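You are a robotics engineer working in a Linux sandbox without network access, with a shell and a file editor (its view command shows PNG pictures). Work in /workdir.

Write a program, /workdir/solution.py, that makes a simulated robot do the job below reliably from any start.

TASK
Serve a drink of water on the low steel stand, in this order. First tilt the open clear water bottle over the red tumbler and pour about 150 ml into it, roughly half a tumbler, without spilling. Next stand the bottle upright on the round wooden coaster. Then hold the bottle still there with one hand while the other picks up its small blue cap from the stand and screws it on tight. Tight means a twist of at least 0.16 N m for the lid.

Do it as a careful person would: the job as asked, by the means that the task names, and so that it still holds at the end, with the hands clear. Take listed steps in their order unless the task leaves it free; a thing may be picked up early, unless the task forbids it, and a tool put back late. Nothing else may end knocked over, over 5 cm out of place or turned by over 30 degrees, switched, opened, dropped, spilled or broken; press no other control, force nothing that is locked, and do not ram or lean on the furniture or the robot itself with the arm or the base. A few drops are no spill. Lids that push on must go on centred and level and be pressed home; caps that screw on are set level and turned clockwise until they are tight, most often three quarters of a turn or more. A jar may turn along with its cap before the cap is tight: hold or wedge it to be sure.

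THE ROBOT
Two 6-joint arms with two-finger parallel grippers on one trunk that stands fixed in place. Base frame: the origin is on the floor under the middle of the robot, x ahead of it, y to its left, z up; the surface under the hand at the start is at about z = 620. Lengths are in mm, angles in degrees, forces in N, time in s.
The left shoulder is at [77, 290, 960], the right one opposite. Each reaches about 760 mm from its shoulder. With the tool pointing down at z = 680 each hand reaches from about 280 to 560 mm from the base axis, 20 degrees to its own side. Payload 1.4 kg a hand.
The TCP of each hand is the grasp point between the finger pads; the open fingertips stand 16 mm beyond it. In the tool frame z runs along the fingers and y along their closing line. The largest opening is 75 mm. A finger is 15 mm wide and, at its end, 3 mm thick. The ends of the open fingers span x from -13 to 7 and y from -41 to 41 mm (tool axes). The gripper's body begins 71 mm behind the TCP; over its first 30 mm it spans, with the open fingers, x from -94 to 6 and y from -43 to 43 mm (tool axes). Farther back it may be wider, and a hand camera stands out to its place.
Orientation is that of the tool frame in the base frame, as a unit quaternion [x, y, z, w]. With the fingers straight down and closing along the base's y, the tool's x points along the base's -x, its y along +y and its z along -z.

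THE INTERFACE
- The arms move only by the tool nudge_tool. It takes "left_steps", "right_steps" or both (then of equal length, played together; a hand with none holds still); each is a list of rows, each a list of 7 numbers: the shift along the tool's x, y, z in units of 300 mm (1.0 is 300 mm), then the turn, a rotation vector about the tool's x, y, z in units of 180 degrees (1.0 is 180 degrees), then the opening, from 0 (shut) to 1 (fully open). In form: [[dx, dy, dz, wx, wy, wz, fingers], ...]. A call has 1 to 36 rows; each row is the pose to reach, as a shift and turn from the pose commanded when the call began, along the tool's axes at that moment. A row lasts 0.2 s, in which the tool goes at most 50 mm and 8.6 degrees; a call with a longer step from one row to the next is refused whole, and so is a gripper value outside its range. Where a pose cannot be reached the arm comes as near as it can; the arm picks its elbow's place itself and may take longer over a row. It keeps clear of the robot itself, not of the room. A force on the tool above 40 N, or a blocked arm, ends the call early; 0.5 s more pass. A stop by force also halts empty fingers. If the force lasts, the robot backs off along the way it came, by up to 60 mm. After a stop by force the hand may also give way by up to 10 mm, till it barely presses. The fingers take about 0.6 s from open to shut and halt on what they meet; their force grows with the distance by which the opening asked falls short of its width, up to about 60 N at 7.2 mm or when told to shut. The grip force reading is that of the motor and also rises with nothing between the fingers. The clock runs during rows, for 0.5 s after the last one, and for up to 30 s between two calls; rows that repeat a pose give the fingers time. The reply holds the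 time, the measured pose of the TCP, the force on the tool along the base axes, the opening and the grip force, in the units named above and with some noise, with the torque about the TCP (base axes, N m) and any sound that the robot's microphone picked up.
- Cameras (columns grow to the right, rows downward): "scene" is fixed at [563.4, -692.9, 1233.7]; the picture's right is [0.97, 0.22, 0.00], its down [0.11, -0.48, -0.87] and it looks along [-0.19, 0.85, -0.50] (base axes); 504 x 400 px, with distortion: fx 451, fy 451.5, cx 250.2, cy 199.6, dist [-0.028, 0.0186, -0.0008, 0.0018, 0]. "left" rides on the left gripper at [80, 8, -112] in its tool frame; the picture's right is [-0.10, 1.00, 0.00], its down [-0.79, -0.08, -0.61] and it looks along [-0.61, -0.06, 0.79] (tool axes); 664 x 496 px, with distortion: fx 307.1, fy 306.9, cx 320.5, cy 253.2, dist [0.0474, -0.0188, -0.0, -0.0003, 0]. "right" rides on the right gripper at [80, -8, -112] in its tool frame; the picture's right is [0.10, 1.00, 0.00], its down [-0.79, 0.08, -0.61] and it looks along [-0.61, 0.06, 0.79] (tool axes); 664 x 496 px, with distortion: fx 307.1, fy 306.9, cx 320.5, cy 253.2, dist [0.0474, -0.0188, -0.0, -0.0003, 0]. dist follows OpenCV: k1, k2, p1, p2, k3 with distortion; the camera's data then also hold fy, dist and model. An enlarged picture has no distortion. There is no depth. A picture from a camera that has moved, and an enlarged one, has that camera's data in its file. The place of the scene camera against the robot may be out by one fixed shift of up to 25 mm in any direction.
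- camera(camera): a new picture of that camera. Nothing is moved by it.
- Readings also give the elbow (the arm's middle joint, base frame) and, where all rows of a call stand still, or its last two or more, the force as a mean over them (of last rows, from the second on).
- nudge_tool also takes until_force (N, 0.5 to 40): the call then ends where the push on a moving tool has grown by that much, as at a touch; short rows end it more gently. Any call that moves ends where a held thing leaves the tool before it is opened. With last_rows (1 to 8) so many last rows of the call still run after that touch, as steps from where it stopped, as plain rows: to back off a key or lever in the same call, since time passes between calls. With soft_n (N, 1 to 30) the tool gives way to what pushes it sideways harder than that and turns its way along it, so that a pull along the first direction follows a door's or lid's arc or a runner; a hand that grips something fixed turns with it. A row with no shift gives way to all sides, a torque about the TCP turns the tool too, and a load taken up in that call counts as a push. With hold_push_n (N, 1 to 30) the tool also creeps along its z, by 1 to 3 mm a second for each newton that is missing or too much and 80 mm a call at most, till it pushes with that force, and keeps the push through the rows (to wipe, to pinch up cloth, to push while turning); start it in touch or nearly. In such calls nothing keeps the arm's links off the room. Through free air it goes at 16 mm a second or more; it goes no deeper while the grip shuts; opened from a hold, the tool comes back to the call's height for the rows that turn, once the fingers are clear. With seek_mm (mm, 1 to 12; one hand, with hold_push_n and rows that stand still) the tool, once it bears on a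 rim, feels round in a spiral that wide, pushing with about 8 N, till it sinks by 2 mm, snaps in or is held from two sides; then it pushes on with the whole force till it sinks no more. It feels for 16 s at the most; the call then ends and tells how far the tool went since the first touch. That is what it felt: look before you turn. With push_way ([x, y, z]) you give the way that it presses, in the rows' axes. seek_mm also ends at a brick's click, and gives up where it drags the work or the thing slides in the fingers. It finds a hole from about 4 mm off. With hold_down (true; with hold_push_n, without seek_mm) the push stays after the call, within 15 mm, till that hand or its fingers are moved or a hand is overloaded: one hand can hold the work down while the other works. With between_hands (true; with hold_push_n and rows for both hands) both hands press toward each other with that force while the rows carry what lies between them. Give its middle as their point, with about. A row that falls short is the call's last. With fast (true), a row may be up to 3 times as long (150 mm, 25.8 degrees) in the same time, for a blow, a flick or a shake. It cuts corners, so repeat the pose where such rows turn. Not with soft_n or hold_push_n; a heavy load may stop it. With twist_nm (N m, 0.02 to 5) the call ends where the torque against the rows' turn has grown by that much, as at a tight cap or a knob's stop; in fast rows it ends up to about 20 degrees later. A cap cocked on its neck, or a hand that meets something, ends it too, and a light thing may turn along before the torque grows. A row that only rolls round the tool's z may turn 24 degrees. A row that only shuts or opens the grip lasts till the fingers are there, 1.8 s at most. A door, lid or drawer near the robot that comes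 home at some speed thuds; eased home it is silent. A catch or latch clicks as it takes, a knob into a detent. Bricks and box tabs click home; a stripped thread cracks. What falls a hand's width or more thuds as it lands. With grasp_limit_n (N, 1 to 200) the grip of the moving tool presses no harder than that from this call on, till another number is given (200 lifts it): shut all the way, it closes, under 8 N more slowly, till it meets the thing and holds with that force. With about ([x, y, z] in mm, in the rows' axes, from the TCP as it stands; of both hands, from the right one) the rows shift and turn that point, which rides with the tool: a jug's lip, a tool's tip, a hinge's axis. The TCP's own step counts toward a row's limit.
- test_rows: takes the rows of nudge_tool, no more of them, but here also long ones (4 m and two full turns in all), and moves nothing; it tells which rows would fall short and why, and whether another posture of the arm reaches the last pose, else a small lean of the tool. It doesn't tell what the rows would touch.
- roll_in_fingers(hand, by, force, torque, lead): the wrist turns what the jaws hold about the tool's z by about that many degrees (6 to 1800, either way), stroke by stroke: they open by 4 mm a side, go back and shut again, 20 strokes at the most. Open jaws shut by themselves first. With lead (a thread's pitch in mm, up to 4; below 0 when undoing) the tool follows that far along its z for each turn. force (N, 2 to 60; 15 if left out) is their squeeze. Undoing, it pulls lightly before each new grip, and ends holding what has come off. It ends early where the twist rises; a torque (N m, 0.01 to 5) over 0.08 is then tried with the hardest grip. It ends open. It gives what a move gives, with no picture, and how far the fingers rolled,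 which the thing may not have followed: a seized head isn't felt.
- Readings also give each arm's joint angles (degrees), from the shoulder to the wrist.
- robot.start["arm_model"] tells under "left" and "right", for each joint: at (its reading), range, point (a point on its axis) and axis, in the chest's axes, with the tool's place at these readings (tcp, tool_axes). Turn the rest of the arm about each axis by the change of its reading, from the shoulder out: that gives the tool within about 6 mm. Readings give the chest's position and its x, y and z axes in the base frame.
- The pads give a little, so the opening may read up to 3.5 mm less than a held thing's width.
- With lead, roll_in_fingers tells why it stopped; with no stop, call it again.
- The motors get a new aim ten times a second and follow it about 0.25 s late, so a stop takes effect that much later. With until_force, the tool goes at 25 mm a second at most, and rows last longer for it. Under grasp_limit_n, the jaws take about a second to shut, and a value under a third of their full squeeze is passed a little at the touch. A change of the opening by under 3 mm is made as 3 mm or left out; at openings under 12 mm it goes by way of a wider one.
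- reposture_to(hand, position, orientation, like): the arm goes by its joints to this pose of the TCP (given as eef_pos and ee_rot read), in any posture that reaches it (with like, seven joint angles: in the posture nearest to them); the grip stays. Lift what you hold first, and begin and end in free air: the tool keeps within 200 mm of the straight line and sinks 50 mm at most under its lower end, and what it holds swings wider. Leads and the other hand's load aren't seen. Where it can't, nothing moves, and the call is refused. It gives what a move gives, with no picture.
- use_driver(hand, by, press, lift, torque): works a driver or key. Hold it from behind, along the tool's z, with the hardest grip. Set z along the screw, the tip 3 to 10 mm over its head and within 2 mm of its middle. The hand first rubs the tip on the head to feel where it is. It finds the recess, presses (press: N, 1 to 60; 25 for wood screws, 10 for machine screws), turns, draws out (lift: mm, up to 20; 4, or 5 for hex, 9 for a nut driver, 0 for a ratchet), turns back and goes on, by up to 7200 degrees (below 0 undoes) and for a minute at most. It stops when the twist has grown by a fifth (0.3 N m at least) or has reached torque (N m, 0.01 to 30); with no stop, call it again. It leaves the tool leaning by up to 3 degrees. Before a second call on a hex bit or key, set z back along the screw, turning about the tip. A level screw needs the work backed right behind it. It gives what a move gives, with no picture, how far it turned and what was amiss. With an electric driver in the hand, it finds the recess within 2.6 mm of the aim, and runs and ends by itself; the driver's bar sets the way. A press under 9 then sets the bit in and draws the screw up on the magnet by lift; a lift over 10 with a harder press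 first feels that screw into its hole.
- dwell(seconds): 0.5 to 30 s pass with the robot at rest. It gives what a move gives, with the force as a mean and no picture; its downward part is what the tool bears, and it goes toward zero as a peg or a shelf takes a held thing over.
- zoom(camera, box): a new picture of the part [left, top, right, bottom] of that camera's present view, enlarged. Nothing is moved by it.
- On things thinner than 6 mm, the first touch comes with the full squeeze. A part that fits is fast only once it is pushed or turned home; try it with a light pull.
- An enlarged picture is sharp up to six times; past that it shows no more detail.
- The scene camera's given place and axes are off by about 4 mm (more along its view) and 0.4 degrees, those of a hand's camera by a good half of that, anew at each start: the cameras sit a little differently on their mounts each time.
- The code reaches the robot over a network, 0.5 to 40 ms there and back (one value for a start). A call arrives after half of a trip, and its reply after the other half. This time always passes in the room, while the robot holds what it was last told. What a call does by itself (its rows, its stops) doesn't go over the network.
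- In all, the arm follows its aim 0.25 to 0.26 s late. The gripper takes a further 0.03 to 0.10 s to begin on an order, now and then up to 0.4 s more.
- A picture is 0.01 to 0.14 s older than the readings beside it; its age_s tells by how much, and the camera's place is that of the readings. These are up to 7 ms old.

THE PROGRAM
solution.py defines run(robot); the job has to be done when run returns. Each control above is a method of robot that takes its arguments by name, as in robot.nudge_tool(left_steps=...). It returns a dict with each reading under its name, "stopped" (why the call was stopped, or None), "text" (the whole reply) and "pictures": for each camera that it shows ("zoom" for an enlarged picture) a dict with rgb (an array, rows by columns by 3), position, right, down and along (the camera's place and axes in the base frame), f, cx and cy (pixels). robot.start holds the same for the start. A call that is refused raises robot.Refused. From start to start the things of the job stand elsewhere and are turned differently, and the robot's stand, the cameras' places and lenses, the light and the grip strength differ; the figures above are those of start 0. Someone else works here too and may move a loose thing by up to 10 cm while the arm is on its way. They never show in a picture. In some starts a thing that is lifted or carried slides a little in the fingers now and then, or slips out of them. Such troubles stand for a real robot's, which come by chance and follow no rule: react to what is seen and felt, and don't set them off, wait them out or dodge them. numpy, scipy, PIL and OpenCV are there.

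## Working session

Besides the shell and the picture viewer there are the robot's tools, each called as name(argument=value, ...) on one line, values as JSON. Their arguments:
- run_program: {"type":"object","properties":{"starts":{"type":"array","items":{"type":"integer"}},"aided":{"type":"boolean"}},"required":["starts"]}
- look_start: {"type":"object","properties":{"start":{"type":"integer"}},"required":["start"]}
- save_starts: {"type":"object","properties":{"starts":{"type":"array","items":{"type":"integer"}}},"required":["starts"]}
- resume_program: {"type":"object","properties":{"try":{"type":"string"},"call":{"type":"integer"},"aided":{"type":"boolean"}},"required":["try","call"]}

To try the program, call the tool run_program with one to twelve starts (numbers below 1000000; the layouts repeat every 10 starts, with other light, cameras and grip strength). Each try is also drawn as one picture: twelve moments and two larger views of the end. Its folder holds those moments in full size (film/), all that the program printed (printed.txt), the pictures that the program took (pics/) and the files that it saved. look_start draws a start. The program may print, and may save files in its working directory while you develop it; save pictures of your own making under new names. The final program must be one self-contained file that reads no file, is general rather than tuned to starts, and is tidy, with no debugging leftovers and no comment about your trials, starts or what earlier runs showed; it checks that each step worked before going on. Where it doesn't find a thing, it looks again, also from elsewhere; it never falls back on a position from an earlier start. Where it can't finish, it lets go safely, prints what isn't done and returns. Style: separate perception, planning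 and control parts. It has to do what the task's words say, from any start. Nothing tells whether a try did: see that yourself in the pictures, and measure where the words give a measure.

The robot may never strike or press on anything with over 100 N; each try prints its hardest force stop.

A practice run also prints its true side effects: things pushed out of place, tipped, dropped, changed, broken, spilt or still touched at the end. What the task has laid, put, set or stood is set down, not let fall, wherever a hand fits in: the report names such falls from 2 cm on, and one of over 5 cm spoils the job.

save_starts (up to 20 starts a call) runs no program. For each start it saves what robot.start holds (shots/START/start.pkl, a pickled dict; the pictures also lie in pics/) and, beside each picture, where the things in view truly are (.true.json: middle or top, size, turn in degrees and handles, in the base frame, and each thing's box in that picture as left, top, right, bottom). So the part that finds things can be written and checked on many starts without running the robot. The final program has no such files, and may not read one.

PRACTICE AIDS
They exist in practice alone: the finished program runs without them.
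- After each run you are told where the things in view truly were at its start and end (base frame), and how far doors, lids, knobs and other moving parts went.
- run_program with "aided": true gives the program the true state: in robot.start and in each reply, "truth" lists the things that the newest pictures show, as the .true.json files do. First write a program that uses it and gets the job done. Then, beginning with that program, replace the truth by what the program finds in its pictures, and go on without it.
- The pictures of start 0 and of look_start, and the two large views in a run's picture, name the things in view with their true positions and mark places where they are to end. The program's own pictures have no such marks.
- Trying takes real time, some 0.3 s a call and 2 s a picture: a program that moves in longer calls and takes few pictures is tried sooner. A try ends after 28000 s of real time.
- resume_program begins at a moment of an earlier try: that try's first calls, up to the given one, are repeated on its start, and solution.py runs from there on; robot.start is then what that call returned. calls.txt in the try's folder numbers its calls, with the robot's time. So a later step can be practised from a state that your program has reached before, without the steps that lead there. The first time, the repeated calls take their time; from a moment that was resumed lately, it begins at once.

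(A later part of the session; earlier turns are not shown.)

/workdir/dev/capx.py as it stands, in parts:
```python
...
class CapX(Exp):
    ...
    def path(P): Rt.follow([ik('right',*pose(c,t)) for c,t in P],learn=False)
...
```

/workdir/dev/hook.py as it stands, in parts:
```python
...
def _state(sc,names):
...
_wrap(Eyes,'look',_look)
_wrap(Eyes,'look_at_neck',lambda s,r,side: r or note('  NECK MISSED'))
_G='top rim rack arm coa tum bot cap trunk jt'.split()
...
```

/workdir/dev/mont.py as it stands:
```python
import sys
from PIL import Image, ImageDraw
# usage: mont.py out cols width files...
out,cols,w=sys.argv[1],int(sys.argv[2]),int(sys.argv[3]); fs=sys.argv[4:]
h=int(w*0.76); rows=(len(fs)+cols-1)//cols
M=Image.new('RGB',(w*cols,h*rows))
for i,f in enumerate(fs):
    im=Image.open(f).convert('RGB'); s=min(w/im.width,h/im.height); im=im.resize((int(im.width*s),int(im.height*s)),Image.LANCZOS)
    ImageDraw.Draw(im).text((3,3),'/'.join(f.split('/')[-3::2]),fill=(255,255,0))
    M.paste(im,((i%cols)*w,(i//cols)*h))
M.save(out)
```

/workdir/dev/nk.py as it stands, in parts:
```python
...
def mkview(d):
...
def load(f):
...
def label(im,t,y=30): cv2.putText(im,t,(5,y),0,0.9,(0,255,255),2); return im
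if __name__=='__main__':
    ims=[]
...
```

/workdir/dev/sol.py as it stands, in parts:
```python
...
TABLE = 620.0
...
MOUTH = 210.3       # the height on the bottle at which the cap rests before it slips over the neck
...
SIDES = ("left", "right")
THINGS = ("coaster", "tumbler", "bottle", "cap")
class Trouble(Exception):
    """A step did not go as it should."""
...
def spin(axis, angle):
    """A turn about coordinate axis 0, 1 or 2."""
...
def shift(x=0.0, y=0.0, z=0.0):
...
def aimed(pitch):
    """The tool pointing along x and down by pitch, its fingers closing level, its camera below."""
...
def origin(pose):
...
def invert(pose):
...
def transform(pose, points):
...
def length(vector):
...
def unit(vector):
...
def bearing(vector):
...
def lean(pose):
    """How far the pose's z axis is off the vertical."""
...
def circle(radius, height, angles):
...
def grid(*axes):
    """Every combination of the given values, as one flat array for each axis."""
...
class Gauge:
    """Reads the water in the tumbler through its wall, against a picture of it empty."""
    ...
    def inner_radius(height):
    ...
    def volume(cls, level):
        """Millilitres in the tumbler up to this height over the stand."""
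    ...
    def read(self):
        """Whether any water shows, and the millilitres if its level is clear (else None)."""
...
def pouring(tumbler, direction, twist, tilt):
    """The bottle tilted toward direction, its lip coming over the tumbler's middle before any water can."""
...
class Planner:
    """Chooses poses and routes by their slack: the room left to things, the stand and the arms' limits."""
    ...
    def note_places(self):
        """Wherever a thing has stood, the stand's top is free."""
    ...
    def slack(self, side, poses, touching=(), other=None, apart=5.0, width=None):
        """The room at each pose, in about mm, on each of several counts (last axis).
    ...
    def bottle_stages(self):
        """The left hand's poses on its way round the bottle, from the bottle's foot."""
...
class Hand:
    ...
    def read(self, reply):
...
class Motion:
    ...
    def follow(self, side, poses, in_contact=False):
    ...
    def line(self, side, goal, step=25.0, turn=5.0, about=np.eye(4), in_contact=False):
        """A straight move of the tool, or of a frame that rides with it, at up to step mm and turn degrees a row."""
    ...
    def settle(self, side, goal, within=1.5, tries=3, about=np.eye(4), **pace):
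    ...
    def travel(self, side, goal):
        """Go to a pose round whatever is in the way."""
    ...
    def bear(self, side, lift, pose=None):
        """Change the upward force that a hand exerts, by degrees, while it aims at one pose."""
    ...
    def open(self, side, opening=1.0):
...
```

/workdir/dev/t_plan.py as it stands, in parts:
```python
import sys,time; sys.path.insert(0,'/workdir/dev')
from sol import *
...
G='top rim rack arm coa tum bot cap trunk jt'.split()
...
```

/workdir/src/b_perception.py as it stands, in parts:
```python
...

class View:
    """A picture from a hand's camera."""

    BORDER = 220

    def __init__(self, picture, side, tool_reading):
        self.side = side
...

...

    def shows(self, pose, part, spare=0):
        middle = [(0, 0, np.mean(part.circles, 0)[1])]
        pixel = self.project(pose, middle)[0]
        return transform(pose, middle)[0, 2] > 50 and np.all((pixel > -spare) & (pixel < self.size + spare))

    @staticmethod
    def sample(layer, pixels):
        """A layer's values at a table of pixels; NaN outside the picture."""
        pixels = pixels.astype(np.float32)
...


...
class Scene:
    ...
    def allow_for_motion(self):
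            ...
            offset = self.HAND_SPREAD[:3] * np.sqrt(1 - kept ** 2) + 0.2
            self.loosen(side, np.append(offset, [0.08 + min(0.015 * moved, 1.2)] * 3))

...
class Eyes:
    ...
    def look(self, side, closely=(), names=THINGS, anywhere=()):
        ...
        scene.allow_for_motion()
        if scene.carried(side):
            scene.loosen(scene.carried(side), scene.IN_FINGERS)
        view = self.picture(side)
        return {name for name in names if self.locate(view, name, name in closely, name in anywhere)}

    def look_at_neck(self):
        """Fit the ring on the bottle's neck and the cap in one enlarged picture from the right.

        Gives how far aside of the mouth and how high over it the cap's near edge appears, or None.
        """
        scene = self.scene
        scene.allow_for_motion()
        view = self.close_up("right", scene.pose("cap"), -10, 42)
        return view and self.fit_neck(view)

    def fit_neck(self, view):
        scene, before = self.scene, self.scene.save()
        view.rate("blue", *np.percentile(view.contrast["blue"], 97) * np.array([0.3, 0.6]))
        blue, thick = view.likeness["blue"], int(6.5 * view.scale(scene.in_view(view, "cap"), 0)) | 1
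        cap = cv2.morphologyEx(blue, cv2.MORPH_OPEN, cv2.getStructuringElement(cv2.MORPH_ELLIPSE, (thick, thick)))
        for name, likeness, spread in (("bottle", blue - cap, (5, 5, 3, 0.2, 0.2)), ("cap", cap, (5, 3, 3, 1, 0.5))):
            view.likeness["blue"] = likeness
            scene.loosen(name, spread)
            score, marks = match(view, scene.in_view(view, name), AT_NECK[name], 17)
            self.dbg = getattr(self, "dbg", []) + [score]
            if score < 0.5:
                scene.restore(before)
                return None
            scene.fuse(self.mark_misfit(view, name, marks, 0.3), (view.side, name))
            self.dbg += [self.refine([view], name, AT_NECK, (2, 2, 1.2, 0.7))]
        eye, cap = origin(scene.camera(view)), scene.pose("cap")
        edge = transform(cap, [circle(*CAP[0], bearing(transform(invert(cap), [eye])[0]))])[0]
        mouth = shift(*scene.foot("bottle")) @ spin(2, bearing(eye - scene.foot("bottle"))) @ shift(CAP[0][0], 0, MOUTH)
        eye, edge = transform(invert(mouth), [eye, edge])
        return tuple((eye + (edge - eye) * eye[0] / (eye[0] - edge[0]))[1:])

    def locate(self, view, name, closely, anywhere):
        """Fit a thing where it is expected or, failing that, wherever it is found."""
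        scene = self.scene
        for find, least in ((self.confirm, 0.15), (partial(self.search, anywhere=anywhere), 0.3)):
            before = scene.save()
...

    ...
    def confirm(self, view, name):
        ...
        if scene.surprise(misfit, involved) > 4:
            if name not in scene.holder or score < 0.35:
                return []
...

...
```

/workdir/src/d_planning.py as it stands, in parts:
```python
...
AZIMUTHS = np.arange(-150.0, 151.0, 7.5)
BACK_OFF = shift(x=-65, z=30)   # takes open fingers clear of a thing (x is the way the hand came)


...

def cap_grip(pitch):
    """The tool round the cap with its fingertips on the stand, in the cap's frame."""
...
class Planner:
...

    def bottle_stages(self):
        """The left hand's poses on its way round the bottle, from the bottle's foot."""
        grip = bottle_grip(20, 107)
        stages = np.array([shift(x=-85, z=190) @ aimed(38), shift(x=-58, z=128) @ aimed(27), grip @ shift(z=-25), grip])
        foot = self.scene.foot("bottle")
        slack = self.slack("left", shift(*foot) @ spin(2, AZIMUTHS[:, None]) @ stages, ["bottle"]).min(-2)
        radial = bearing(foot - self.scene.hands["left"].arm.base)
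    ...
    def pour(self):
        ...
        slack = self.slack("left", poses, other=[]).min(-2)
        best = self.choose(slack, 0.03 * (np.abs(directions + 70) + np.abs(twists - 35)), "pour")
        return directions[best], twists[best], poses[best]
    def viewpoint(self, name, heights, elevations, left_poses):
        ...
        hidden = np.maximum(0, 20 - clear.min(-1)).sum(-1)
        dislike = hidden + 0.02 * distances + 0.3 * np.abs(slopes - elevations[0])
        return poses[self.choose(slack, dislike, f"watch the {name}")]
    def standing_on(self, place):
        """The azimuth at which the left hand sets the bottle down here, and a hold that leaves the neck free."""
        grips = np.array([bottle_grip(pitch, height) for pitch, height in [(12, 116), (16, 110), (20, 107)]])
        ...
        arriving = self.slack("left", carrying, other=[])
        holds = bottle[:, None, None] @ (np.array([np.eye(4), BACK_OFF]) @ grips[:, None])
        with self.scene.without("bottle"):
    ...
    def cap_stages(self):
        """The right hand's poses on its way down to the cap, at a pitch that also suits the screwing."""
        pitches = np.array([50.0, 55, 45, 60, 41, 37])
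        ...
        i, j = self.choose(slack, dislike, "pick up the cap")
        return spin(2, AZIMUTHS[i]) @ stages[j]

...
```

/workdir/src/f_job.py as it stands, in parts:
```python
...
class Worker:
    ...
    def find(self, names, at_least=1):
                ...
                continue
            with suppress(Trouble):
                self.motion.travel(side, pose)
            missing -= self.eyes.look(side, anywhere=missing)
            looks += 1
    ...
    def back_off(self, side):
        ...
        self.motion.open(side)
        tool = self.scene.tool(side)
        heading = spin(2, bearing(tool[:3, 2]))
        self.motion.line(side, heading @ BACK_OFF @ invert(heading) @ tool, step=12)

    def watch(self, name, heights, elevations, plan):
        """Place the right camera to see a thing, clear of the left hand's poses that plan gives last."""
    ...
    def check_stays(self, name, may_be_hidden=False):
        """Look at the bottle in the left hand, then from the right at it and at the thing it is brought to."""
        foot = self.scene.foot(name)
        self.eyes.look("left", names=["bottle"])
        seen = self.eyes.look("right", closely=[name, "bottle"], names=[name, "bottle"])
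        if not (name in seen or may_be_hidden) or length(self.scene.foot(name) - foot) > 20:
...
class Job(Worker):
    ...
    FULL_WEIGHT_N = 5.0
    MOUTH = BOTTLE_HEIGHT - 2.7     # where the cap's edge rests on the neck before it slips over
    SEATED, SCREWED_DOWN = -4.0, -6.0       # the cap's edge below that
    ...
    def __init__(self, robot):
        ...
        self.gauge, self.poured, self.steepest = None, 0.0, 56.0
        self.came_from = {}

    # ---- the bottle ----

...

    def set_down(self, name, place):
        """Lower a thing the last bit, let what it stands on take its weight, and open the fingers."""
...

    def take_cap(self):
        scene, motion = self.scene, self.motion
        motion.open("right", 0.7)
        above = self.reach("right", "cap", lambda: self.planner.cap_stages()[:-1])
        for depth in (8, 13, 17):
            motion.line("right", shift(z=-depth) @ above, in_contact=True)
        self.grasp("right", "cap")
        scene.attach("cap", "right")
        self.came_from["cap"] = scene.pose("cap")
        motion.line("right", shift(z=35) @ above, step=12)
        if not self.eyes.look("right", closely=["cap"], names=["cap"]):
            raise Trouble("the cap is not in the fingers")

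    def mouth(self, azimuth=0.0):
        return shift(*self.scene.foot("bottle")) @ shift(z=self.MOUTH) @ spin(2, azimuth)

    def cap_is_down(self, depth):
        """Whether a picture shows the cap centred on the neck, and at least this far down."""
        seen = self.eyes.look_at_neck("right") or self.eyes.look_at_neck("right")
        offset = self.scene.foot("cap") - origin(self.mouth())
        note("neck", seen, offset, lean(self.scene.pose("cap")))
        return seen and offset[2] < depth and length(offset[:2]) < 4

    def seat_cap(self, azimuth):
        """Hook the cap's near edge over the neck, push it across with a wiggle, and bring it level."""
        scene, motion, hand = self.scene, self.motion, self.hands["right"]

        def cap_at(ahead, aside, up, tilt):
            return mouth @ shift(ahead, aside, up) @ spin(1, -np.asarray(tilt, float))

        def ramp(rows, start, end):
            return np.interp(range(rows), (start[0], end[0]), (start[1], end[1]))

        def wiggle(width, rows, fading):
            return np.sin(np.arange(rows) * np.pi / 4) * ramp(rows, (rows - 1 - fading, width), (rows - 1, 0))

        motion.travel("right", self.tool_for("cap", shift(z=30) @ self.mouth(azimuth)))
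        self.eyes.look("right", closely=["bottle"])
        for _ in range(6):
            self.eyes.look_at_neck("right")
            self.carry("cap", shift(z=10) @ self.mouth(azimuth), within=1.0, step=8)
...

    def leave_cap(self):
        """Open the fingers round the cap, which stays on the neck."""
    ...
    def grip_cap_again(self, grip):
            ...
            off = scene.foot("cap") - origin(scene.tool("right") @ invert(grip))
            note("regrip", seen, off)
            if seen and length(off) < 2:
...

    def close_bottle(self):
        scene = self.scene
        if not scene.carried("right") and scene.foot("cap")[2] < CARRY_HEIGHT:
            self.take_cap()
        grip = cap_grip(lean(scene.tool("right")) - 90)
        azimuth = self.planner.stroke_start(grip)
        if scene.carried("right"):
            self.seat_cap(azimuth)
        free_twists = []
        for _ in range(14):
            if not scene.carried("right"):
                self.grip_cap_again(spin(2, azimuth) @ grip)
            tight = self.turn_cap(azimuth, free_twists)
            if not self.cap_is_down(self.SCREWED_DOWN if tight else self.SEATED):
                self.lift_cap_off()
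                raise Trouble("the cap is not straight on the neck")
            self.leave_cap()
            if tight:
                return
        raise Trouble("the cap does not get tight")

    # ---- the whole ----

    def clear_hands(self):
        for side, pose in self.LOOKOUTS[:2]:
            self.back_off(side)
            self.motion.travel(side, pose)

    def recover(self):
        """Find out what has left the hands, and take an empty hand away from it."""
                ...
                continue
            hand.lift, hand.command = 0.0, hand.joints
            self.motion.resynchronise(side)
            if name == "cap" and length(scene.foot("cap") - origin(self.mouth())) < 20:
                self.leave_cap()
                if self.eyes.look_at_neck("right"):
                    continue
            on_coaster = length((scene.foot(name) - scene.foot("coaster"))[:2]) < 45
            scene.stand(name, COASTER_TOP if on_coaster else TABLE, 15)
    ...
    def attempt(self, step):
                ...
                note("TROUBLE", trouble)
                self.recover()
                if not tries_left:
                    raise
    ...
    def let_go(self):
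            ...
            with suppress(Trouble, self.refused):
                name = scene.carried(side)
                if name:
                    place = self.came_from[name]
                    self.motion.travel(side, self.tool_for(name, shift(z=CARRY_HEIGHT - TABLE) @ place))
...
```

```bash
cd /workdir && grep -A14 "shut right" runs/032_start5/log.txt | cut -c1-420 | head -12; python3 dev/mont.py /tmp/m1.png 4 420 runs/032_start19/film/{01,02,03,04}_*.png runs/032_start5/film/{09,10,11}_*.png runs/032_start16/film/01_*
```

```text
  140 shut right 29.90
  142   look#134 r cap[4 3 2]1/1 miss: [-1.1 -7.8 -7.   1.1  4.   1.1]
  142 plan screw the cap on [30] arm16
  147 STOP nudge_tool stopped in row 13 (right hand): the held thing left the tool; the commanded pose is now the measured one | time_s: 146.6 left_eef_pos: [498.1, 111.0, 732.4] left_ee_rot: [0.469, 0.636, -0.369, 0.488] left_ft_force: [1.1, -0.2, 0.5] left_torque: [0.02, -0.04, -0.06] left_grip_width: 60.0 left_gripper_force: 52.2 left_joint angles: [6.5, 59.6, 0.0, 113.4, -49.5, 27.0, -29.9] left_elbow: [305.9, 27
  147 TROUBLE the right arm was stopped: stopped in row 13 (right hand): the held thing left the tool; the commanded pose is now the measured one
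  154 plan pick up the cap [30 4] coa8
  157   look#143 r coa[5 3 0] tum[7 2 0] bot[5 3 0] cap[ 6 -1  0] miss: [ 6.6 -8.5 -7.2 -0.6  4.2  2.6]
  157 TROUBLE there is no room to pick up the cap
  158 TROUBLE there is no room to pick up the cap
  160 TROUBLE there is no room to pick up the cap
  161 TROUBLE there is no room to pick up the cap
  172 END
```

View /tmp/m1.png

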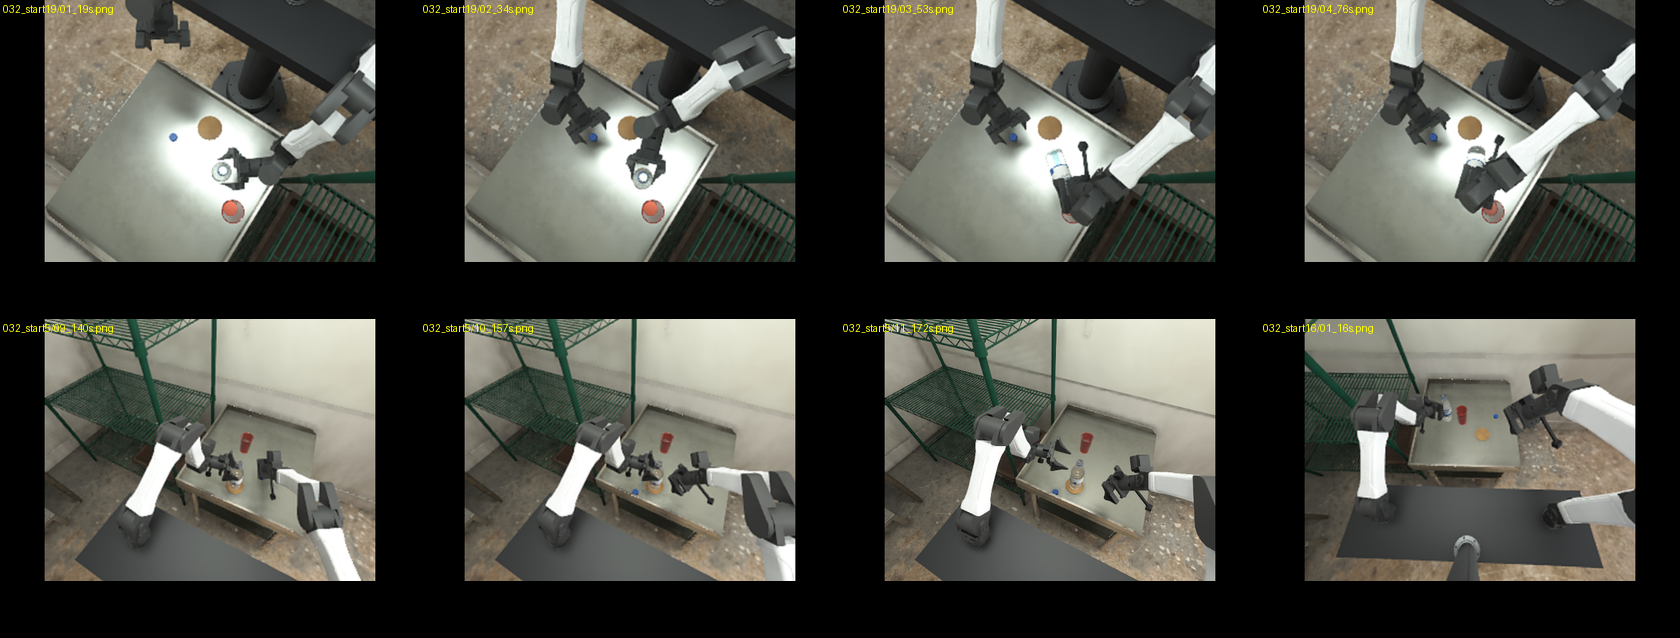

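```bash
cd /workdir && grep "STOP" runs/032_start16/log.txt | head -1 | cut -c130-520; grep "look#.* l bot" runs/032_start5/log.txt | cut -c1-48 | sed 's/ look//;s/miss.*//;s/  */ /g' | tr '\n' ';'; ls runs/031_start5/pics | grep left.png | tr '\n' ' '; ls runs/032_start19/pics | grep png | sed -n 30,50p | tr '\n' ' '; sed -n 20,30p runs/032_start16/calls.txt | tr '\n' ';'
```

```text
8 left_eef_pos: [664.2, 168.0, 743.5] left_ee_rot: [0.233, 0.782, -0.162, 0.555] left_ft_force: [1.0, -0.5, -0.7] left_torque: [0.03, -0.08, 0.01] left_grip_width: 59.7 left_gripper_force: 58.9 left_joint angles: [6.4, 66.6, 0.0, 88.8, -43.8, 65.1, -9.7] left_elbow: [321.1, 271.1, 1065.1]
 14 #10 l bot[5 4 1] ; 16 #14 l bot[5 2 1] ; 18 #19 l bot[4 2 1] ; 21 #22 l bot[ 4 4 -2]0/1 ; 24 #26 l bot[ 4 2 -1]1/0 ; 26 #28 l bot[4 4 0]1/0 ; 34 #33 l bot[ 11 0 -10]6/0 ; 40 #39 l bot[ 3 -3 1]49/47 ; 42 #45 l bot[ 5 -2 0]56/56 ; 59 #55 l bot[ 7 -3 0]72/72 ; 68 #61 l bot[ 8 -4 -1]77/76 ; 75 #67 l bot[ 6 -3 0]79/79 ; 83 #73 l bot[ 8 -5 -1]81/81 ; 95 #82 l bot[7 0 0]71/70 ; 110 #90 l bot[ 8 -5 -4]3/0 ; 114 #98 l bot[ 3 -4 -2]2/0 ; 120 #112 l bot[3 2 0] ;000_left.png 006_left.png 010_left.png 014_left.png 019_left.png 026_left.png 031_left.png 033_left.png 040_left.png 047_left.png 053_left.png 052_zoom.png 054_left.png 055_right.png 056_zoom.png 057_zoom.png 058_zoom.png 059_zoom.png 066_zoom.png 067_left.png 068_right.png 069_zoom.png 070_zoom.png 071_zoom.png 075_zoom.png 076_left.png 077_right.png 078_zoom.png 079_zoom.png 080_zoom.png 084_zoom.png 085_left.png 20 17.8 s zoom;21 17.8 s zoom;22 19.0 s nudge_tool;23 19.8 s nudge_tool;24 21.7 s nudge_tool;25 21.7 s camera;26 22.5 s nudge_tool;27 23.2 s nudge_tool;28 24.8 s nudge_tool;29 26.1 s nudge_tool;30 26.1 s camera;
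```

```bash
cd /workdir && python3 dev/mont.py /tmp/m1.png 4 420 runs/031_start5/pics/{026,033,040,047}_left.png runs/032_start19/pics/{067_left,068_right,070_zoom,071_zoom}.png
```

```text
(no output)
```

View /tmp/m1.png

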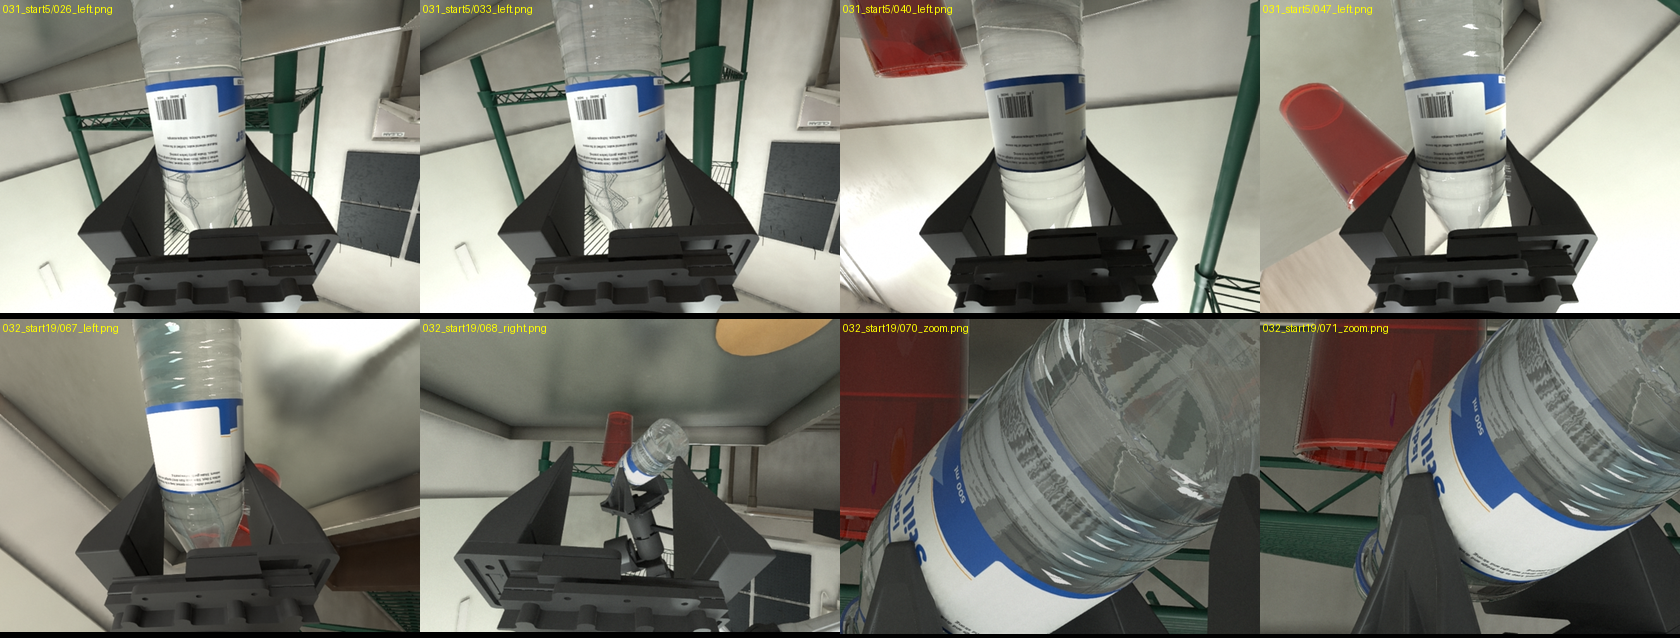

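```bash
cd /workdir && ls runs/032_start5/pics | grep png | tail -12 | tr '\n' ' '; python3 dev/mont.py /tmp/m1.png 4 420 $(ls runs/032_start5/pics/*.png | tail -7 | sed -n '1,4p;6,7p') $(ls runs/032_start5/pics/*.png | tail -9 | head -2); grep STOP runs/032_start5/log.txt | cut -c400-900; cat > /tmp/pp.py <<'E'
import sys; sys.path.insert(0,'/workdir/dev')
from t_plan import *
for L in (7,9):
    lay=LAY[L]
    hands={'left':H('left',shift(380,230,960)@spin(2,-25)@aimed(65)),'right':H('right',shift(380,-200,960)@spin(2,35)@aimed(65))}
    sc=Scene(hands); pl=Planner(sc)
    for n,p in zip(('bottle','tumbler','coaster','cap'),lay): sc.put(n,shift(*p,TABLE))
    pl.note_places(); st=shift(*sc.foot('bottle'))@pl.bottle_stages(); hands['left'].set(st[-1]); hands['left'].width=60; sc.attach('bottle','left')
    D,T=np.arange(-180.,180,10),np.arange(-90.,91,10); directions,twists=grid(D,T)
    b=pouring(sc.foot('tumbler'),directions[:,None],twists[:,None],np.array([0.,20,40,55,68,80,92]))
    sl=pl.slack('left',b@invert(sc.local('bottle')),other=[]).min(-2); sl[:,5]+=10
    m=sl.min(-1).reshape(len(D),-1); w=sl.argmin(-1).reshape(len(D),-1)
    print(L)
    for d,r,ww in zip(D,m,w):
        if r.max()>-25: print('%4d'%d,' '.join('%d:%s%.0f'%(t,G[k][:2],x) for t,x,k in zip(T,r,ww) if x>max(-25,r.max()-8)))
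E
python3 /tmp/pp.py
```

```text
126_right.png 127_zoom.png 128_zoom.png 129_left.png 140_right.png 141_zoom.png 143_right.png 144_zoom.png 153_right.png 154_zoom.png 164_right.png 165_zoom.png eft_elbow: [305.9, 271.9, 1093
7
-180 90:ra-20
 -50 30:ra-23 40:ra-23 50:ra-23 60:ra-23 70:ra-23 80:ra-23 90:ra-23
 -40 20:jt-12 30:jt-8 40:jt-8 50:jt-8 60:jt-8 70:jt-8 80:jt-8
 -30 20:jt-24 30:jt-21 40:jt-20 50:jt-22
  10 -50:jt-23 -40:jt-21 -30:jt-21 -20:jt-24
  20 -80:ra-9 -70:jt-8 -60:jt-8 -50:jt-8 -40:jt-8 -30:jt-8 -20:jt-13
  30 -90:jt-8 -80:jt-8 -70:jt-8 -60:jt-8 -50:jt-8 -40:jt-8 -30:jt-8 -20:jt-8 -10:jt-13
  40 -90:jt2 -80:ra10
  50 -80:tu17 -70:ra21 -60:jt14
  60 -80:tu17 -70:tu22 -60:tu22
  70 -80:tu17 -70:tu22 -60:tu22 -50:tu22
  80 -80:tu17 -70:tu22 -60:jt22
  90 -90:tu11 -80:tu17
 100 -90:jt-0 -80:jt-8 -70:jt-8 -60:jt-8 -50:jt-8 -40:jt-8
 110 -90:jt-8 -80:jt-8 -70:jt-8 -60:jt-8 -50:jt-8
 120 -90:jt-8 -80:jt-8 -70:jt-8 -60:jt-8
 130 -90:jt-8 -80:jt-8 -70:jt-8 -60:jt-13
 140 -90:jt-8 -80:jt-8 -70:jt-8
 150 -90:jt-8 -80:jt-8
 160 -90:jt-8
9
 -30 20:jt-23 30:jt-20 40:jt-18 50:jt-20
  20 -50:ra-13 -40:jt-8 -30:jt-10
  30 -50:ra-5 -40:jt-8 -30:jt-8 -20:jt-8
  40 -50:ra6 -40:ra13
  50 -50:ra15 -40:ra19 -30:jt22
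  60 -80:ra16 -70:ra17 -60:ra21 -50:tu22 -40:tu22 -30:tu22
  70 -80:tu17 -70:tu22 -60:tu22 -50:tu22 -40:tu22 -30:tu22
  80 -80:tu17 -70:tu22 -60:tu22 -50:tu22 -40:tu22
  90 -80:tu17 -70:tu22 -60:tu22 -50:tu22
 100 -80:tu17 -70:tu22 -60:jt19
 110 -90:tu11 -80:tu17
 120 -90:tu11
 130 -90:jt-8 -80:jt-8 -70:jt-8
 140 -90:jt-8 -80:jt-8 -70:jt-8
 150 -90:jt-8 -80:jt-8
 160 -90:jt-8
```

View /tmp/m1.png

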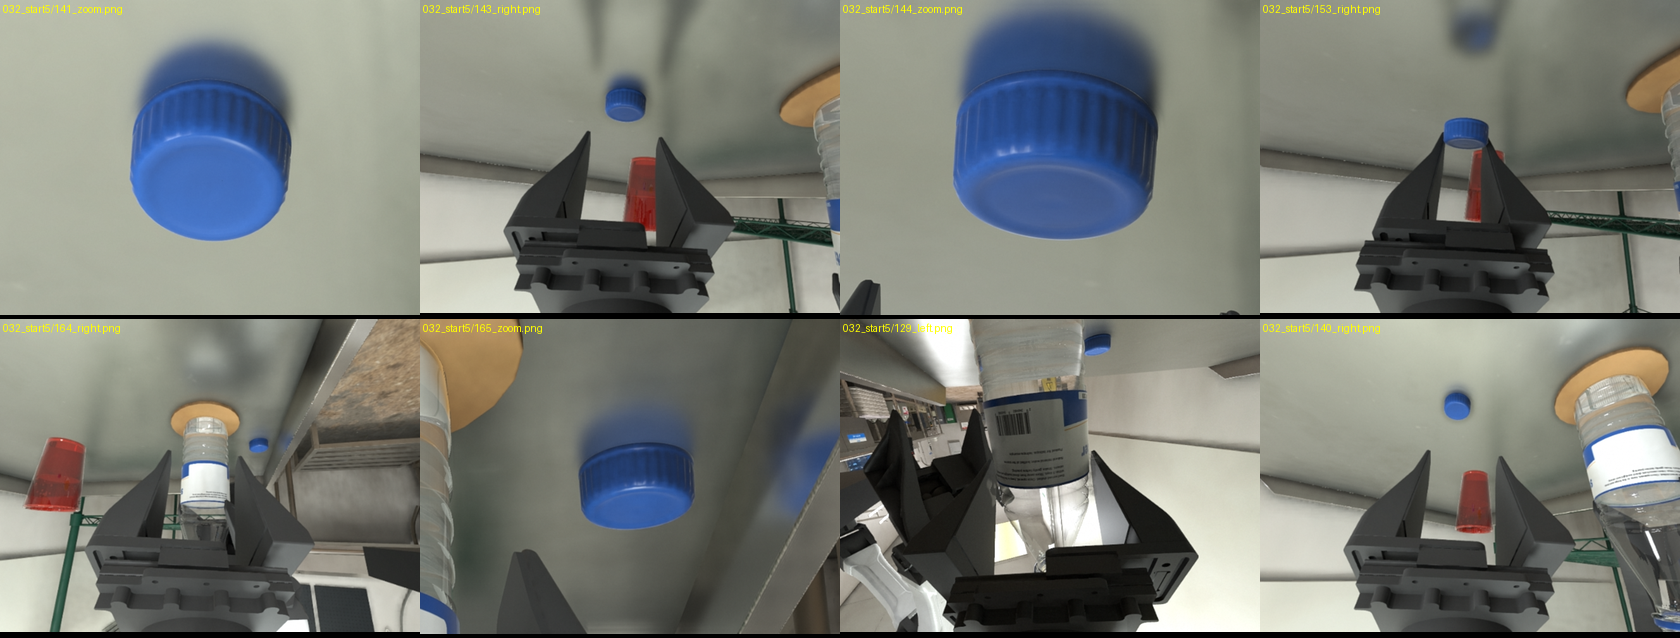

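```bash
cd /workdir && python3 - <<'E'
def sub(f,a,b):
    s=open(f).read(); assert s.count(a)>=1,(f,a); open(f,'w').write(s.replace(a,b))
def between(f,a,b,new):
    s=open(f).read(); i=s.index(a); j=s.index(b,i); open(f,'w').write(s[:i]+new+s[j:])
B,D,F='src/b_perception.py','src/d_planning.py','src/f_job.py'
# ---- perception
between(B,'    def shows(self','    @staticmethod','''    def shows(self, pose, part, spare=0):
        """Whether a part is in the picture, and not seen from too far below."""
        middle = np.array([(0, 0, np.mean(part.circles, 0)[1])])
        pixel, to_eye = self.project(pose, middle)[0], unit(origin(invert(pose)) - middle[0])
        inside = np.all((pixel > -spare) & (pixel < self.size + spare))
        return inside and transform(pose, middle)[0, 2] > 50 and to_eye[2] > -0.62

''')
sub(B,'''            self.loosen(side, np.append(offset, [0.08 + min(0.015 * moved, 1.2)] * 3))''','''            turn = 0.08 + min(0.015 * moved, 1.2) * (2.2 if self.carried(side) == "bottle" else 1)
            self.loosen(side, np.append(offset, [turn] * 3))''')
sub(B,'''            if name not in scene.holder or score < 0.35:''','''            if scene.carried(view.side) != name or score < 0.35:''')
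sub(B,'''        if scene.carried(side):
            scene.loosen(scene.carried(side), scene.IN_FINGERS)
''','''        if scene.carried(side) in names:
            scene.loosen(scene.carried(side), scene.IN_FINGERS)
''')
between(B,'    def look_at_neck','    def locate','''    def look_at_neck(self):
        """Fit the cap and the ring on the bottle's neck in an enlarged picture from the right; None if it fails."""
        scene = self.scene
        scene.allow_for_motion()
        view, before = self.close_up("right", scene.pose("cap"), -10, 42), scene.save()
        if view and self.fit_neck(view):
            return self.cap_offset(origin(scene.camera(view)))
        scene.restore(before)
        return None

    def fit_neck(self, view):
        """Both are of one blue: the cap is told from the ring by its thickness."""
        scene = self.scene
        view.rate("blue", *np.percentile(view.contrast["blue"], 97) * np.array([0.3, 0.6]))
        blue, thick = view.likeness["blue"], int(6.5 * view.scale(scene.in_view(view, "cap"), 0)) | 1
        cap = cv2.morphologyEx(blue, cv2.MORPH_OPEN, cv2.getStructuringElement(cv2.MORPH_ELLIPSE, (thick, thick)))
        for name, likeness, spread in (("bottle", blue - cap, (5, 5, 3, 0.2, 0.2)), ("cap", cap, (5, 3, 3, 1, 1))):
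            view.likeness["blue"] = likeness
            scene.loosen(name, spread)
            score, marks = match(view, scene.in_view(view, name), AT_NECK[name], 17)
            if score < 0.6:
                return False
            scene.fuse(self.mark_misfit(view, name, marks, 0.3), (view.side, name))
            self.refine([view], name, AT_NECK, (2, 2, 1.2, 0.7))
        return True

    def cap_offset(self, eye):
        """The cap's near edge against the mouth's. Aside and up are as they appear, and so free of depth errors."""
        cap, foot = self.scene.pose("cap"), self.scene.foot("bottle")
        edge = transform(cap, [circle(*CAP[0], bearing(transform(invert(cap), [eye])[0]))])[0]
        mouth = shift(*foot) @ spin(2, bearing(eye - foot)) @ shift(CAP[0][0], 0, MOUTH)
        eye, edge = transform(invert(mouth), [eye, edge])
        return Offset(edge[0], *(eye + (edge - eye) * eye[0] / (eye[0] - edge[0]))[1:])

''')
sub(B,'''

class View:''','''
Offset = namedtuple("Offset", "nearer aside up")


class View:''')
# ---- planning
sub(D,'''BACK_OFF = shift(x=-65, z=30)   # takes open fingers clear of a thing (x is the way the hand came)
''','')
sub(D,'''def cap_grip(pitch):''','''def bottle_approach(grip):
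    """The poses by which the open hand comes round the bottle."""
    return np.array([shift(x=-85, z=190) @ aimed(38), shift(x=-58, z=128) @ aimed(27), grip @ shift(z=-25), grip])


def cap_grip(pitch):''')
sub(D,'''        grip = bottle_grip(20, 107)
        stages = np.array([shift(x=-85, z=190) @ aimed(38), shift(x=-58, z=128) @ aimed(27), grip @ shift(z=-25), grip])
        foot = self.scene.foot("bottle")
''','''        stages, foot = bottle_approach(bottle_grip(20, 107)), self.scene.foot("bottle")
''')
sub(D,'np.array([np.eye(4), BACK_OFF])','shift(x=[0, -65], z=[0, 30])')
sub(D,'''    def bottle_stages(self):''','''    def way_out(self, side):
        """A pose that takes the open fingers back and up, clear of what is between them."""
        tool = self.scene.tool(side)
        heights, pitches = grid((30, 10, 55), (0, 10, 20, 30))
        poses = shift(*origin(tool)) @ spin(2, bearing(tool[:3, 2])) @ shift(x=-65, z=heights)
        poses = poses @ spin(1, pitches) @ spin(2, -bearing(tool[:3, 2])) @ shift(*-origin(tool)) @ tool
        return poses[np.argmin(self.tightness(self.slack(side, poses, THINGS)) + 0.1 * pitches)]

    def bottle_stages(self):''')
sub(D,'0.03 * (np.abs(directions + 70) + np.abs(twists - 35))','0.03 * np.abs(directions + 70) + 0.1 * np.abs(np.abs(twists) - 55)')
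sub(D,'''        dislike = hidden + 0.02''','''        end_on = np.maximum(0, np.abs(to_eye[:, 0] @ (left_poses[-1] @ self.scene.local("bottle"))[:3, 2]) - 0.6)
        dislike = hidden + 60 * end_on + 0.02''')
sub(D,'''"""The azimuth at which the left hand sets''','''"""The azimuth at which the left hand sets''')
# ---- job
between(F,'''        tool = self.scene.tool(side)
        heading''','''    def watch''','''        self.motion.line(side, self.planner.way_out(side), step=12)

''')
sub(F,'''        """Look at the bottle in the left hand, then from the right at it and at the thing it is brought to."""
        foot = self.scene.foot(name)
        self.eyes.look("left", names=["bottle"])
''','''        """Look with both hands at the carried bottle and at the thing it is brought to."""
        foot = self.scene.foot(name)
        self.eyes.look("left", names=["bottle", name])
''')
between(F,'    MOUTH = BOTTLE','    def __init__','''    SEATED, SCREWED_DOWN = -4.3, -6.8       # the cap's edge against the mouth
    TIGHT_NM = 0.36                         # more twist than the cap takes while it runs free

''')
sub(F,"        self.came_from = {}\n","        self.came_from = {}\n        self.hold = None\n")
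between(F,'''        self.eyes.look("left", names=["bottle"])
        motion.settle("left", shift''','    def set_down','''        self.hold = azimuth, hold

    def hold_bottle(self):
        """Hold the standing bottle and press it down lightly."""
        if self.holds("left", "bottle"):
            return
        azimuth, grip = self.hold
        stages = spin(2, azimuth) @ bottle_approach(grip)
        if length((self.scene.foot("bottle") - origin(self.scene.tool("left")))[:2]) > 25:
            self.reach("left", "bottle", lambda: stages)
        self.eyes.look("left", names=["bottle"])
        self.motion.settle("left", shift(*self.scene.foot("bottle")) @ stages[-1], step=6, turn=2)
        self.grasp("left", "bottle")
        self.hands["left"].lift_at = np.zeros(3)
        self.motion.bear("left", -8)

''')
between(F,'    def take_cap','    def leave_cap','''    def take_cap(self):
        """Pick the cap up from the stand. The left hand keeps its hold unless it is in the way."""
        scene, motion = self.scene, self.motion
        motion.open("right", 0.7)
        try:
            above = self.reach("right", "cap", self.planner.cap_stages)
        except Trouble:
            self.withdraw("left")
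            above = self.reach("right", "cap", self.planner.cap_stages)
        for depth in (8, 13, 17):
            motion.line("right", shift(z=-depth) @ above, in_contact=True)
        self.grasp("right", "cap")
        scene.attach("cap", "right")
        self.came_from["cap"] = scene.pose("cap")
        motion.line("right", shift(z=35) @ above, step=12)

    def mouth(self, azimuth=0.0):
        return shift(*self.scene.foot("bottle")) @ shift(z=MOUTH) @ spin(2, azimuth)

    def cap_at_neck(self):
        return length(self.scene.foot("cap") - origin(self.mouth())) < 20

    def cap_is_down(self, depth):
        """Whether a picture shows the cap centred on the neck, and at least this far down."""
        offset = self.eyes.look_at_neck() or self.eyes.look_at_neck()
        note("neck", np.array(offset), lean(self.scene.pose("cap")))
        return bool(offset) and offset.up < depth and abs(offset.aside) < 1.5 and abs(offset.nearer) < 7

    def lift_cap_off(self):
        """Pull gently on the held cap; gives whether it came free. One that the thread holds is left on."""
        self.motion.bear("right", 0)
        start = self.scene.tool("right")
        self.motion.line("right", shift(z=16) @ start, step=5, in_contact=True)
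        note("pull", origin(self.scene.tool("right")) - origin(start))
        if self.scene.tool("right")[2, 3] > start[2, 3] + 7:
            return True
        self.motion.line("right", start, step=5, in_contact=True)
        self.leave_cap()
        return False

    def seat_cap(self, azimuth):
        """Hook the cap's near edge over the neck, push it across with a wiggle, and bring it level."""
        scene, motion, hand = self.scene, self.motion, self.hands["right"]

        def cap_at(ahead, aside, up, tilt):
            return mouth @ shift(ahead, aside, up) @ spin(1, -np.asarray(tilt, float))

        def ramp(rows, start, end):
            return np.interp(range(rows), (start[0], end[0]), (start[1], end[1]))

        def wiggle(width, rows, fading):
            return np.sin(np.arange(rows) * np.pi / 4) * ramp(rows, (rows - 1 - fading, width), (rows - 1, 0))

        for farther in (0, 0, 3, -3, 5, -5):
            if self.cap_at_neck() and not self.lift_cap_off():
                return
            motion.travel("right", self.tool_for("cap", shift(z=25) @ self.mouth(azimuth)))
            self.eyes.look("right", closely=["bottle"], names=["bottle"])
            self.eyes.look_at_neck()
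            self.carry("cap", shift(z=10) @ self.mouth(azimuth), within=1.0, step=8)
            if not self.eyes.look_at_neck():
                continue
            mouth, hand.lift_at = self.mouth(azimuth) @ shift(x=farther), origin(scene.local("cap"))
            self.carry("cap", cap_at(-3, 0, 5, 7), tries=2)
            motion.line("right", cap_at(-3, 0, -2, 7), step=3, about=scene.local("cap"), in_contact=True)
            hand.lift = -1.5
            across = cap_at(ramp(36, (0, -3), (16, 5)), wiggle(4, 36, 12), -2, 7)
            level = cap_at(ramp(24, (16, 5), (23, 2)), wiggle(2, 24, 8), -3, ramp(24, (0, 7), (14, 0)))
            for poses in (across, level):
                motion.follow("right", self.tool_for("cap", poses), in_contact=True)
            if self.cap_is_down(self.SEATED):
                return
        raise Trouble("the cap does not go on the neck")

''')
sub(F,'''            seen = self.eyes.look_at_neck("right")
            off''','''            seen = self.eyes.look_at_neck()
            off''')
sub(F,'note("regrip", seen, off)','note("regrip", np.array(seen), off)')
between(F,'    def close_bottle','    def recover','''    def close_bottle(self):
        scene = self.scene
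        if not scene.carried("right") and not self.cap_at_neck():
            if self.planner.out_of_way("left"):
                self.hold_bottle()
            self.take_cap()
        self.hold_bottle()
        grip = cap_grip(lean(scene.tool("right")) - 90)
        azimuth, free_twists, rises = self.planner.stroke_start(grip), [], 0
        for _ in range(16):
            if scene.carried("right"):
                self.seat_cap(azimuth)
            if not scene.carried("right"):
                self.grip_cap_again(spin(2, azimuth) @ grip)
            rises = rises + 1 if self.turn_cap(azimuth, free_twists) else 0
            if self.cap_is_down(self.SCREWED_DOWN if rises == 1 else self.SEATED):
                self.leave_cap()
                if rises:
                    return
        raise Trouble("the cap does not get tight")

    # ---- the whole ----

    def clear_hands(self):
        for side in reversed(SIDES):
            self.withdraw(side)

''')
sub(F,'''            if self.planner.out_of_way("left"):
                self.hold_bottle()
''','''            self.hold_bottle()
''')
sub(F,'''    def watch(self''','''    def withdraw(self, side):
        """Let go, and take the hand up to its first lookout."""
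        pose = next(pose for lookout, pose in self.LOOKOUTS if lookout == side)
        if length(origin(pose) - origin(self.scene.tool(side))) > 30:
            self.back_off(side)
            self.motion.travel(side, pose)

    def watch(self''')
sub(F,'''            if name == "cap" and length(scene.foot("cap") - origin(self.mouth())) < 20:
                self.leave_cap()
                if self.eyes.look_at_neck("right"):
                    continue
''','''            if name == "cap" and self.cap_at_neck():
                self.leave_cap()
                if self.eyes.look_at_neck():
                    continue
''')
sub(F,'''            hand.lift, hand.command = 0.0, hand.joints
''','''            hand.lift = 0.0
''')
sub(F,'''                self.recover()
''','''                with suppress(Trouble):
                    self.recover()
''')
sub(F,'''                name = scene.carried(side)
                if name:
''','''                if scene.carried(side) == "cap" and self.cap_at_neck():
                    self.lift_cap_off()
                name = scene.carried(side)
                if name:
''')
sub(D,'''        return spin(2, AZIMUTHS[i]) @ stages[j]''','''        return spin(2, AZIMUTHS[i]) @ stages[j, :-1]''')
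sub(D,'''"""The right hand's poses on its way down to the cap, at''','''"""The right hand's poses on its way down to just above the cap, at''')
h=open('dev/hook.py').read()
h=h.replace("lambda s,r,side: r or note('  NECK MISSED'))","lambda s,r: note('   at neck#%d'%_J['n'],_state(s.scene,['bottle','cap'])) if r else note('  NECK MISSED'))")
open('dev/hook.py','w').write(h)
E
python3 dev/build.py hook && python3 dev/t_plan.py | cut -c1-140
cat > dev/gg.py <<'E'
from nk import *
def loadwall(f):
    d=pickle.load(open(f,'rb')); return d,mkview(d['view'])
def unroll(v,pose,far=False,n=140,H=Gauge.HEIGHTS):
    a=bearing(origin(invert(pose)))+(180-np.linspace(-62,62,n) if far else np.linspace(-62,62,n)); h=H[:,None]
    return np.nan_to_num(v.sample(v.image,v.project(pose,circle(Gauge.inner_radius(h),h,a))))
if __name__=='__main__':
    rows=[]
    for run in sys.argv[1:]:
        ims=[]
        for f in sorted(glob.glob(run+'/wall*'))[:10]:
            d,v=loadwall(f); w=unroll(v,d['pose'],n=160)[::-1,:,::-1]; w=(w*min(3,200/np.percentile(w,99))).clip(0,255).astype(np.uint8).copy(); w=cv2.resize(w,(160,294))
            for ml in (50,100,150,200):
                z=np.interp(ml,Gauge.volume(Gauge.HEIGHTS),Gauge.HEIGHTS); y=int((104-z)*3); cv2.line(w,(0,y),(8,y),(0,255,0),1)
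            cv2.putText(w,'%s %.0f'%(run.split('start')[1],d['tilt']),(12,14),0,.5,(0,255,255),1); ims.append(w)
        rows.append(np.hstack(ims+[np.zeros_like(w)]*(10-len(ims))))
    cv2.imwrite('/tmp/m1.png',np.vstack(rows))
E
python3 dev/gg.py runs/032_start{1,3,5,8}; grep -h " pour [0-9]" runs/032_start{1,3,5,8}/log.txt | awk '{printf "%s:%s ", $3,$5} END {print ""}'
```

```text
0 | grasp rim15,bot21 @-68 <0:36> | pour tum12 @-70/50 | watch  @50 <0:89> <0:36> | set  @-90/12 | watch  @70 <0:57> <1:29> | pick  @37/50 <
1 | grasp bot21 @-38 <0:30> | pour tum12 @-70/50 | watch  @50 <0:99> <0:31> | set  @-98/12 | watch  @60 <0:57> <1:35> | pick arm16 @82/50 <1
2 | grasp bot21 @0 <0:47> | pour tum12 @-70/60 | watch  @50 <0:99> <0:34> | set  @-60/12 | watch  @30 <0:57> <0:36> | pick  @30/45 <0:57> | 
3 | grasp bot21 @-38 <0:30> | pour tum12 @-100/60 | watch  @20 <0:99> <0:34> | set  @-82/12 | watch  @80 <0:57> <2:33> | pick  @15/50 <0:40>
4 | grasp bot21 @0 <0:47> | pour tum12 @-70/50 | watch  @50 <0:99> <0:34> | set  @-60/12 | watch  @30 <0:57> <1:36> | pick  @15/50 <1:40> | 
5 | grasp bot21 @68 <0:47> | pour tum12 @-90/70 | watch  @30 <0:93> <0:34> | set  @-75/12 | watch  @50 <0:57> <1:32> | pick  @30/50 <0:45> |
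6 | grasp tum21,bot21 @-30 <0:30> | pour tum12 @-80/50 | watch  @40 <0:99> <0:35> | set  @-52/12 | watch  @40 <0:70> <1:33> | pick  @7/45 <0
7 | grasp bot21 @23 <0:47> | pour tum12 @60/-60 | watch  @40 <0:96> <0:36> | set  @-60/12 | watch  @30 <0:57> <0:39> | pick  @30/41 <0:76> |
8 | grasp rim15,bot21 @30 <2:47> | pour tum12 @-40/60 | watch  @80 <0:99> <0:26> | set tum12,jt21 @-82/12 | watch  @80 <0:57> <1:7> | pick  
9 | grasp bot21 @-45 <0:40> | pour tum12 @70/-50 | watch arm11 @50 <0:99> <0:39> | set  @-90/12 | watch  @70 <0:41> <0:39> | pick  @30/50 <0
72.06:63.65 76.47:68.69 79.04:69.96 80.88:97.29 82.52:123.17 83.48:155.24 72.06:63.65 76.47:67.43 79.04:73.79 80.88:124.56 81.84:140.08 82.21:158.90 72.06:61.77 76.47:59.89 79.04:94.63 80.88:135.10 81.45:150.15 72.06:47.57 76.47:53.69 79.04:97.96 80.88:None 81.53:147.98 
```

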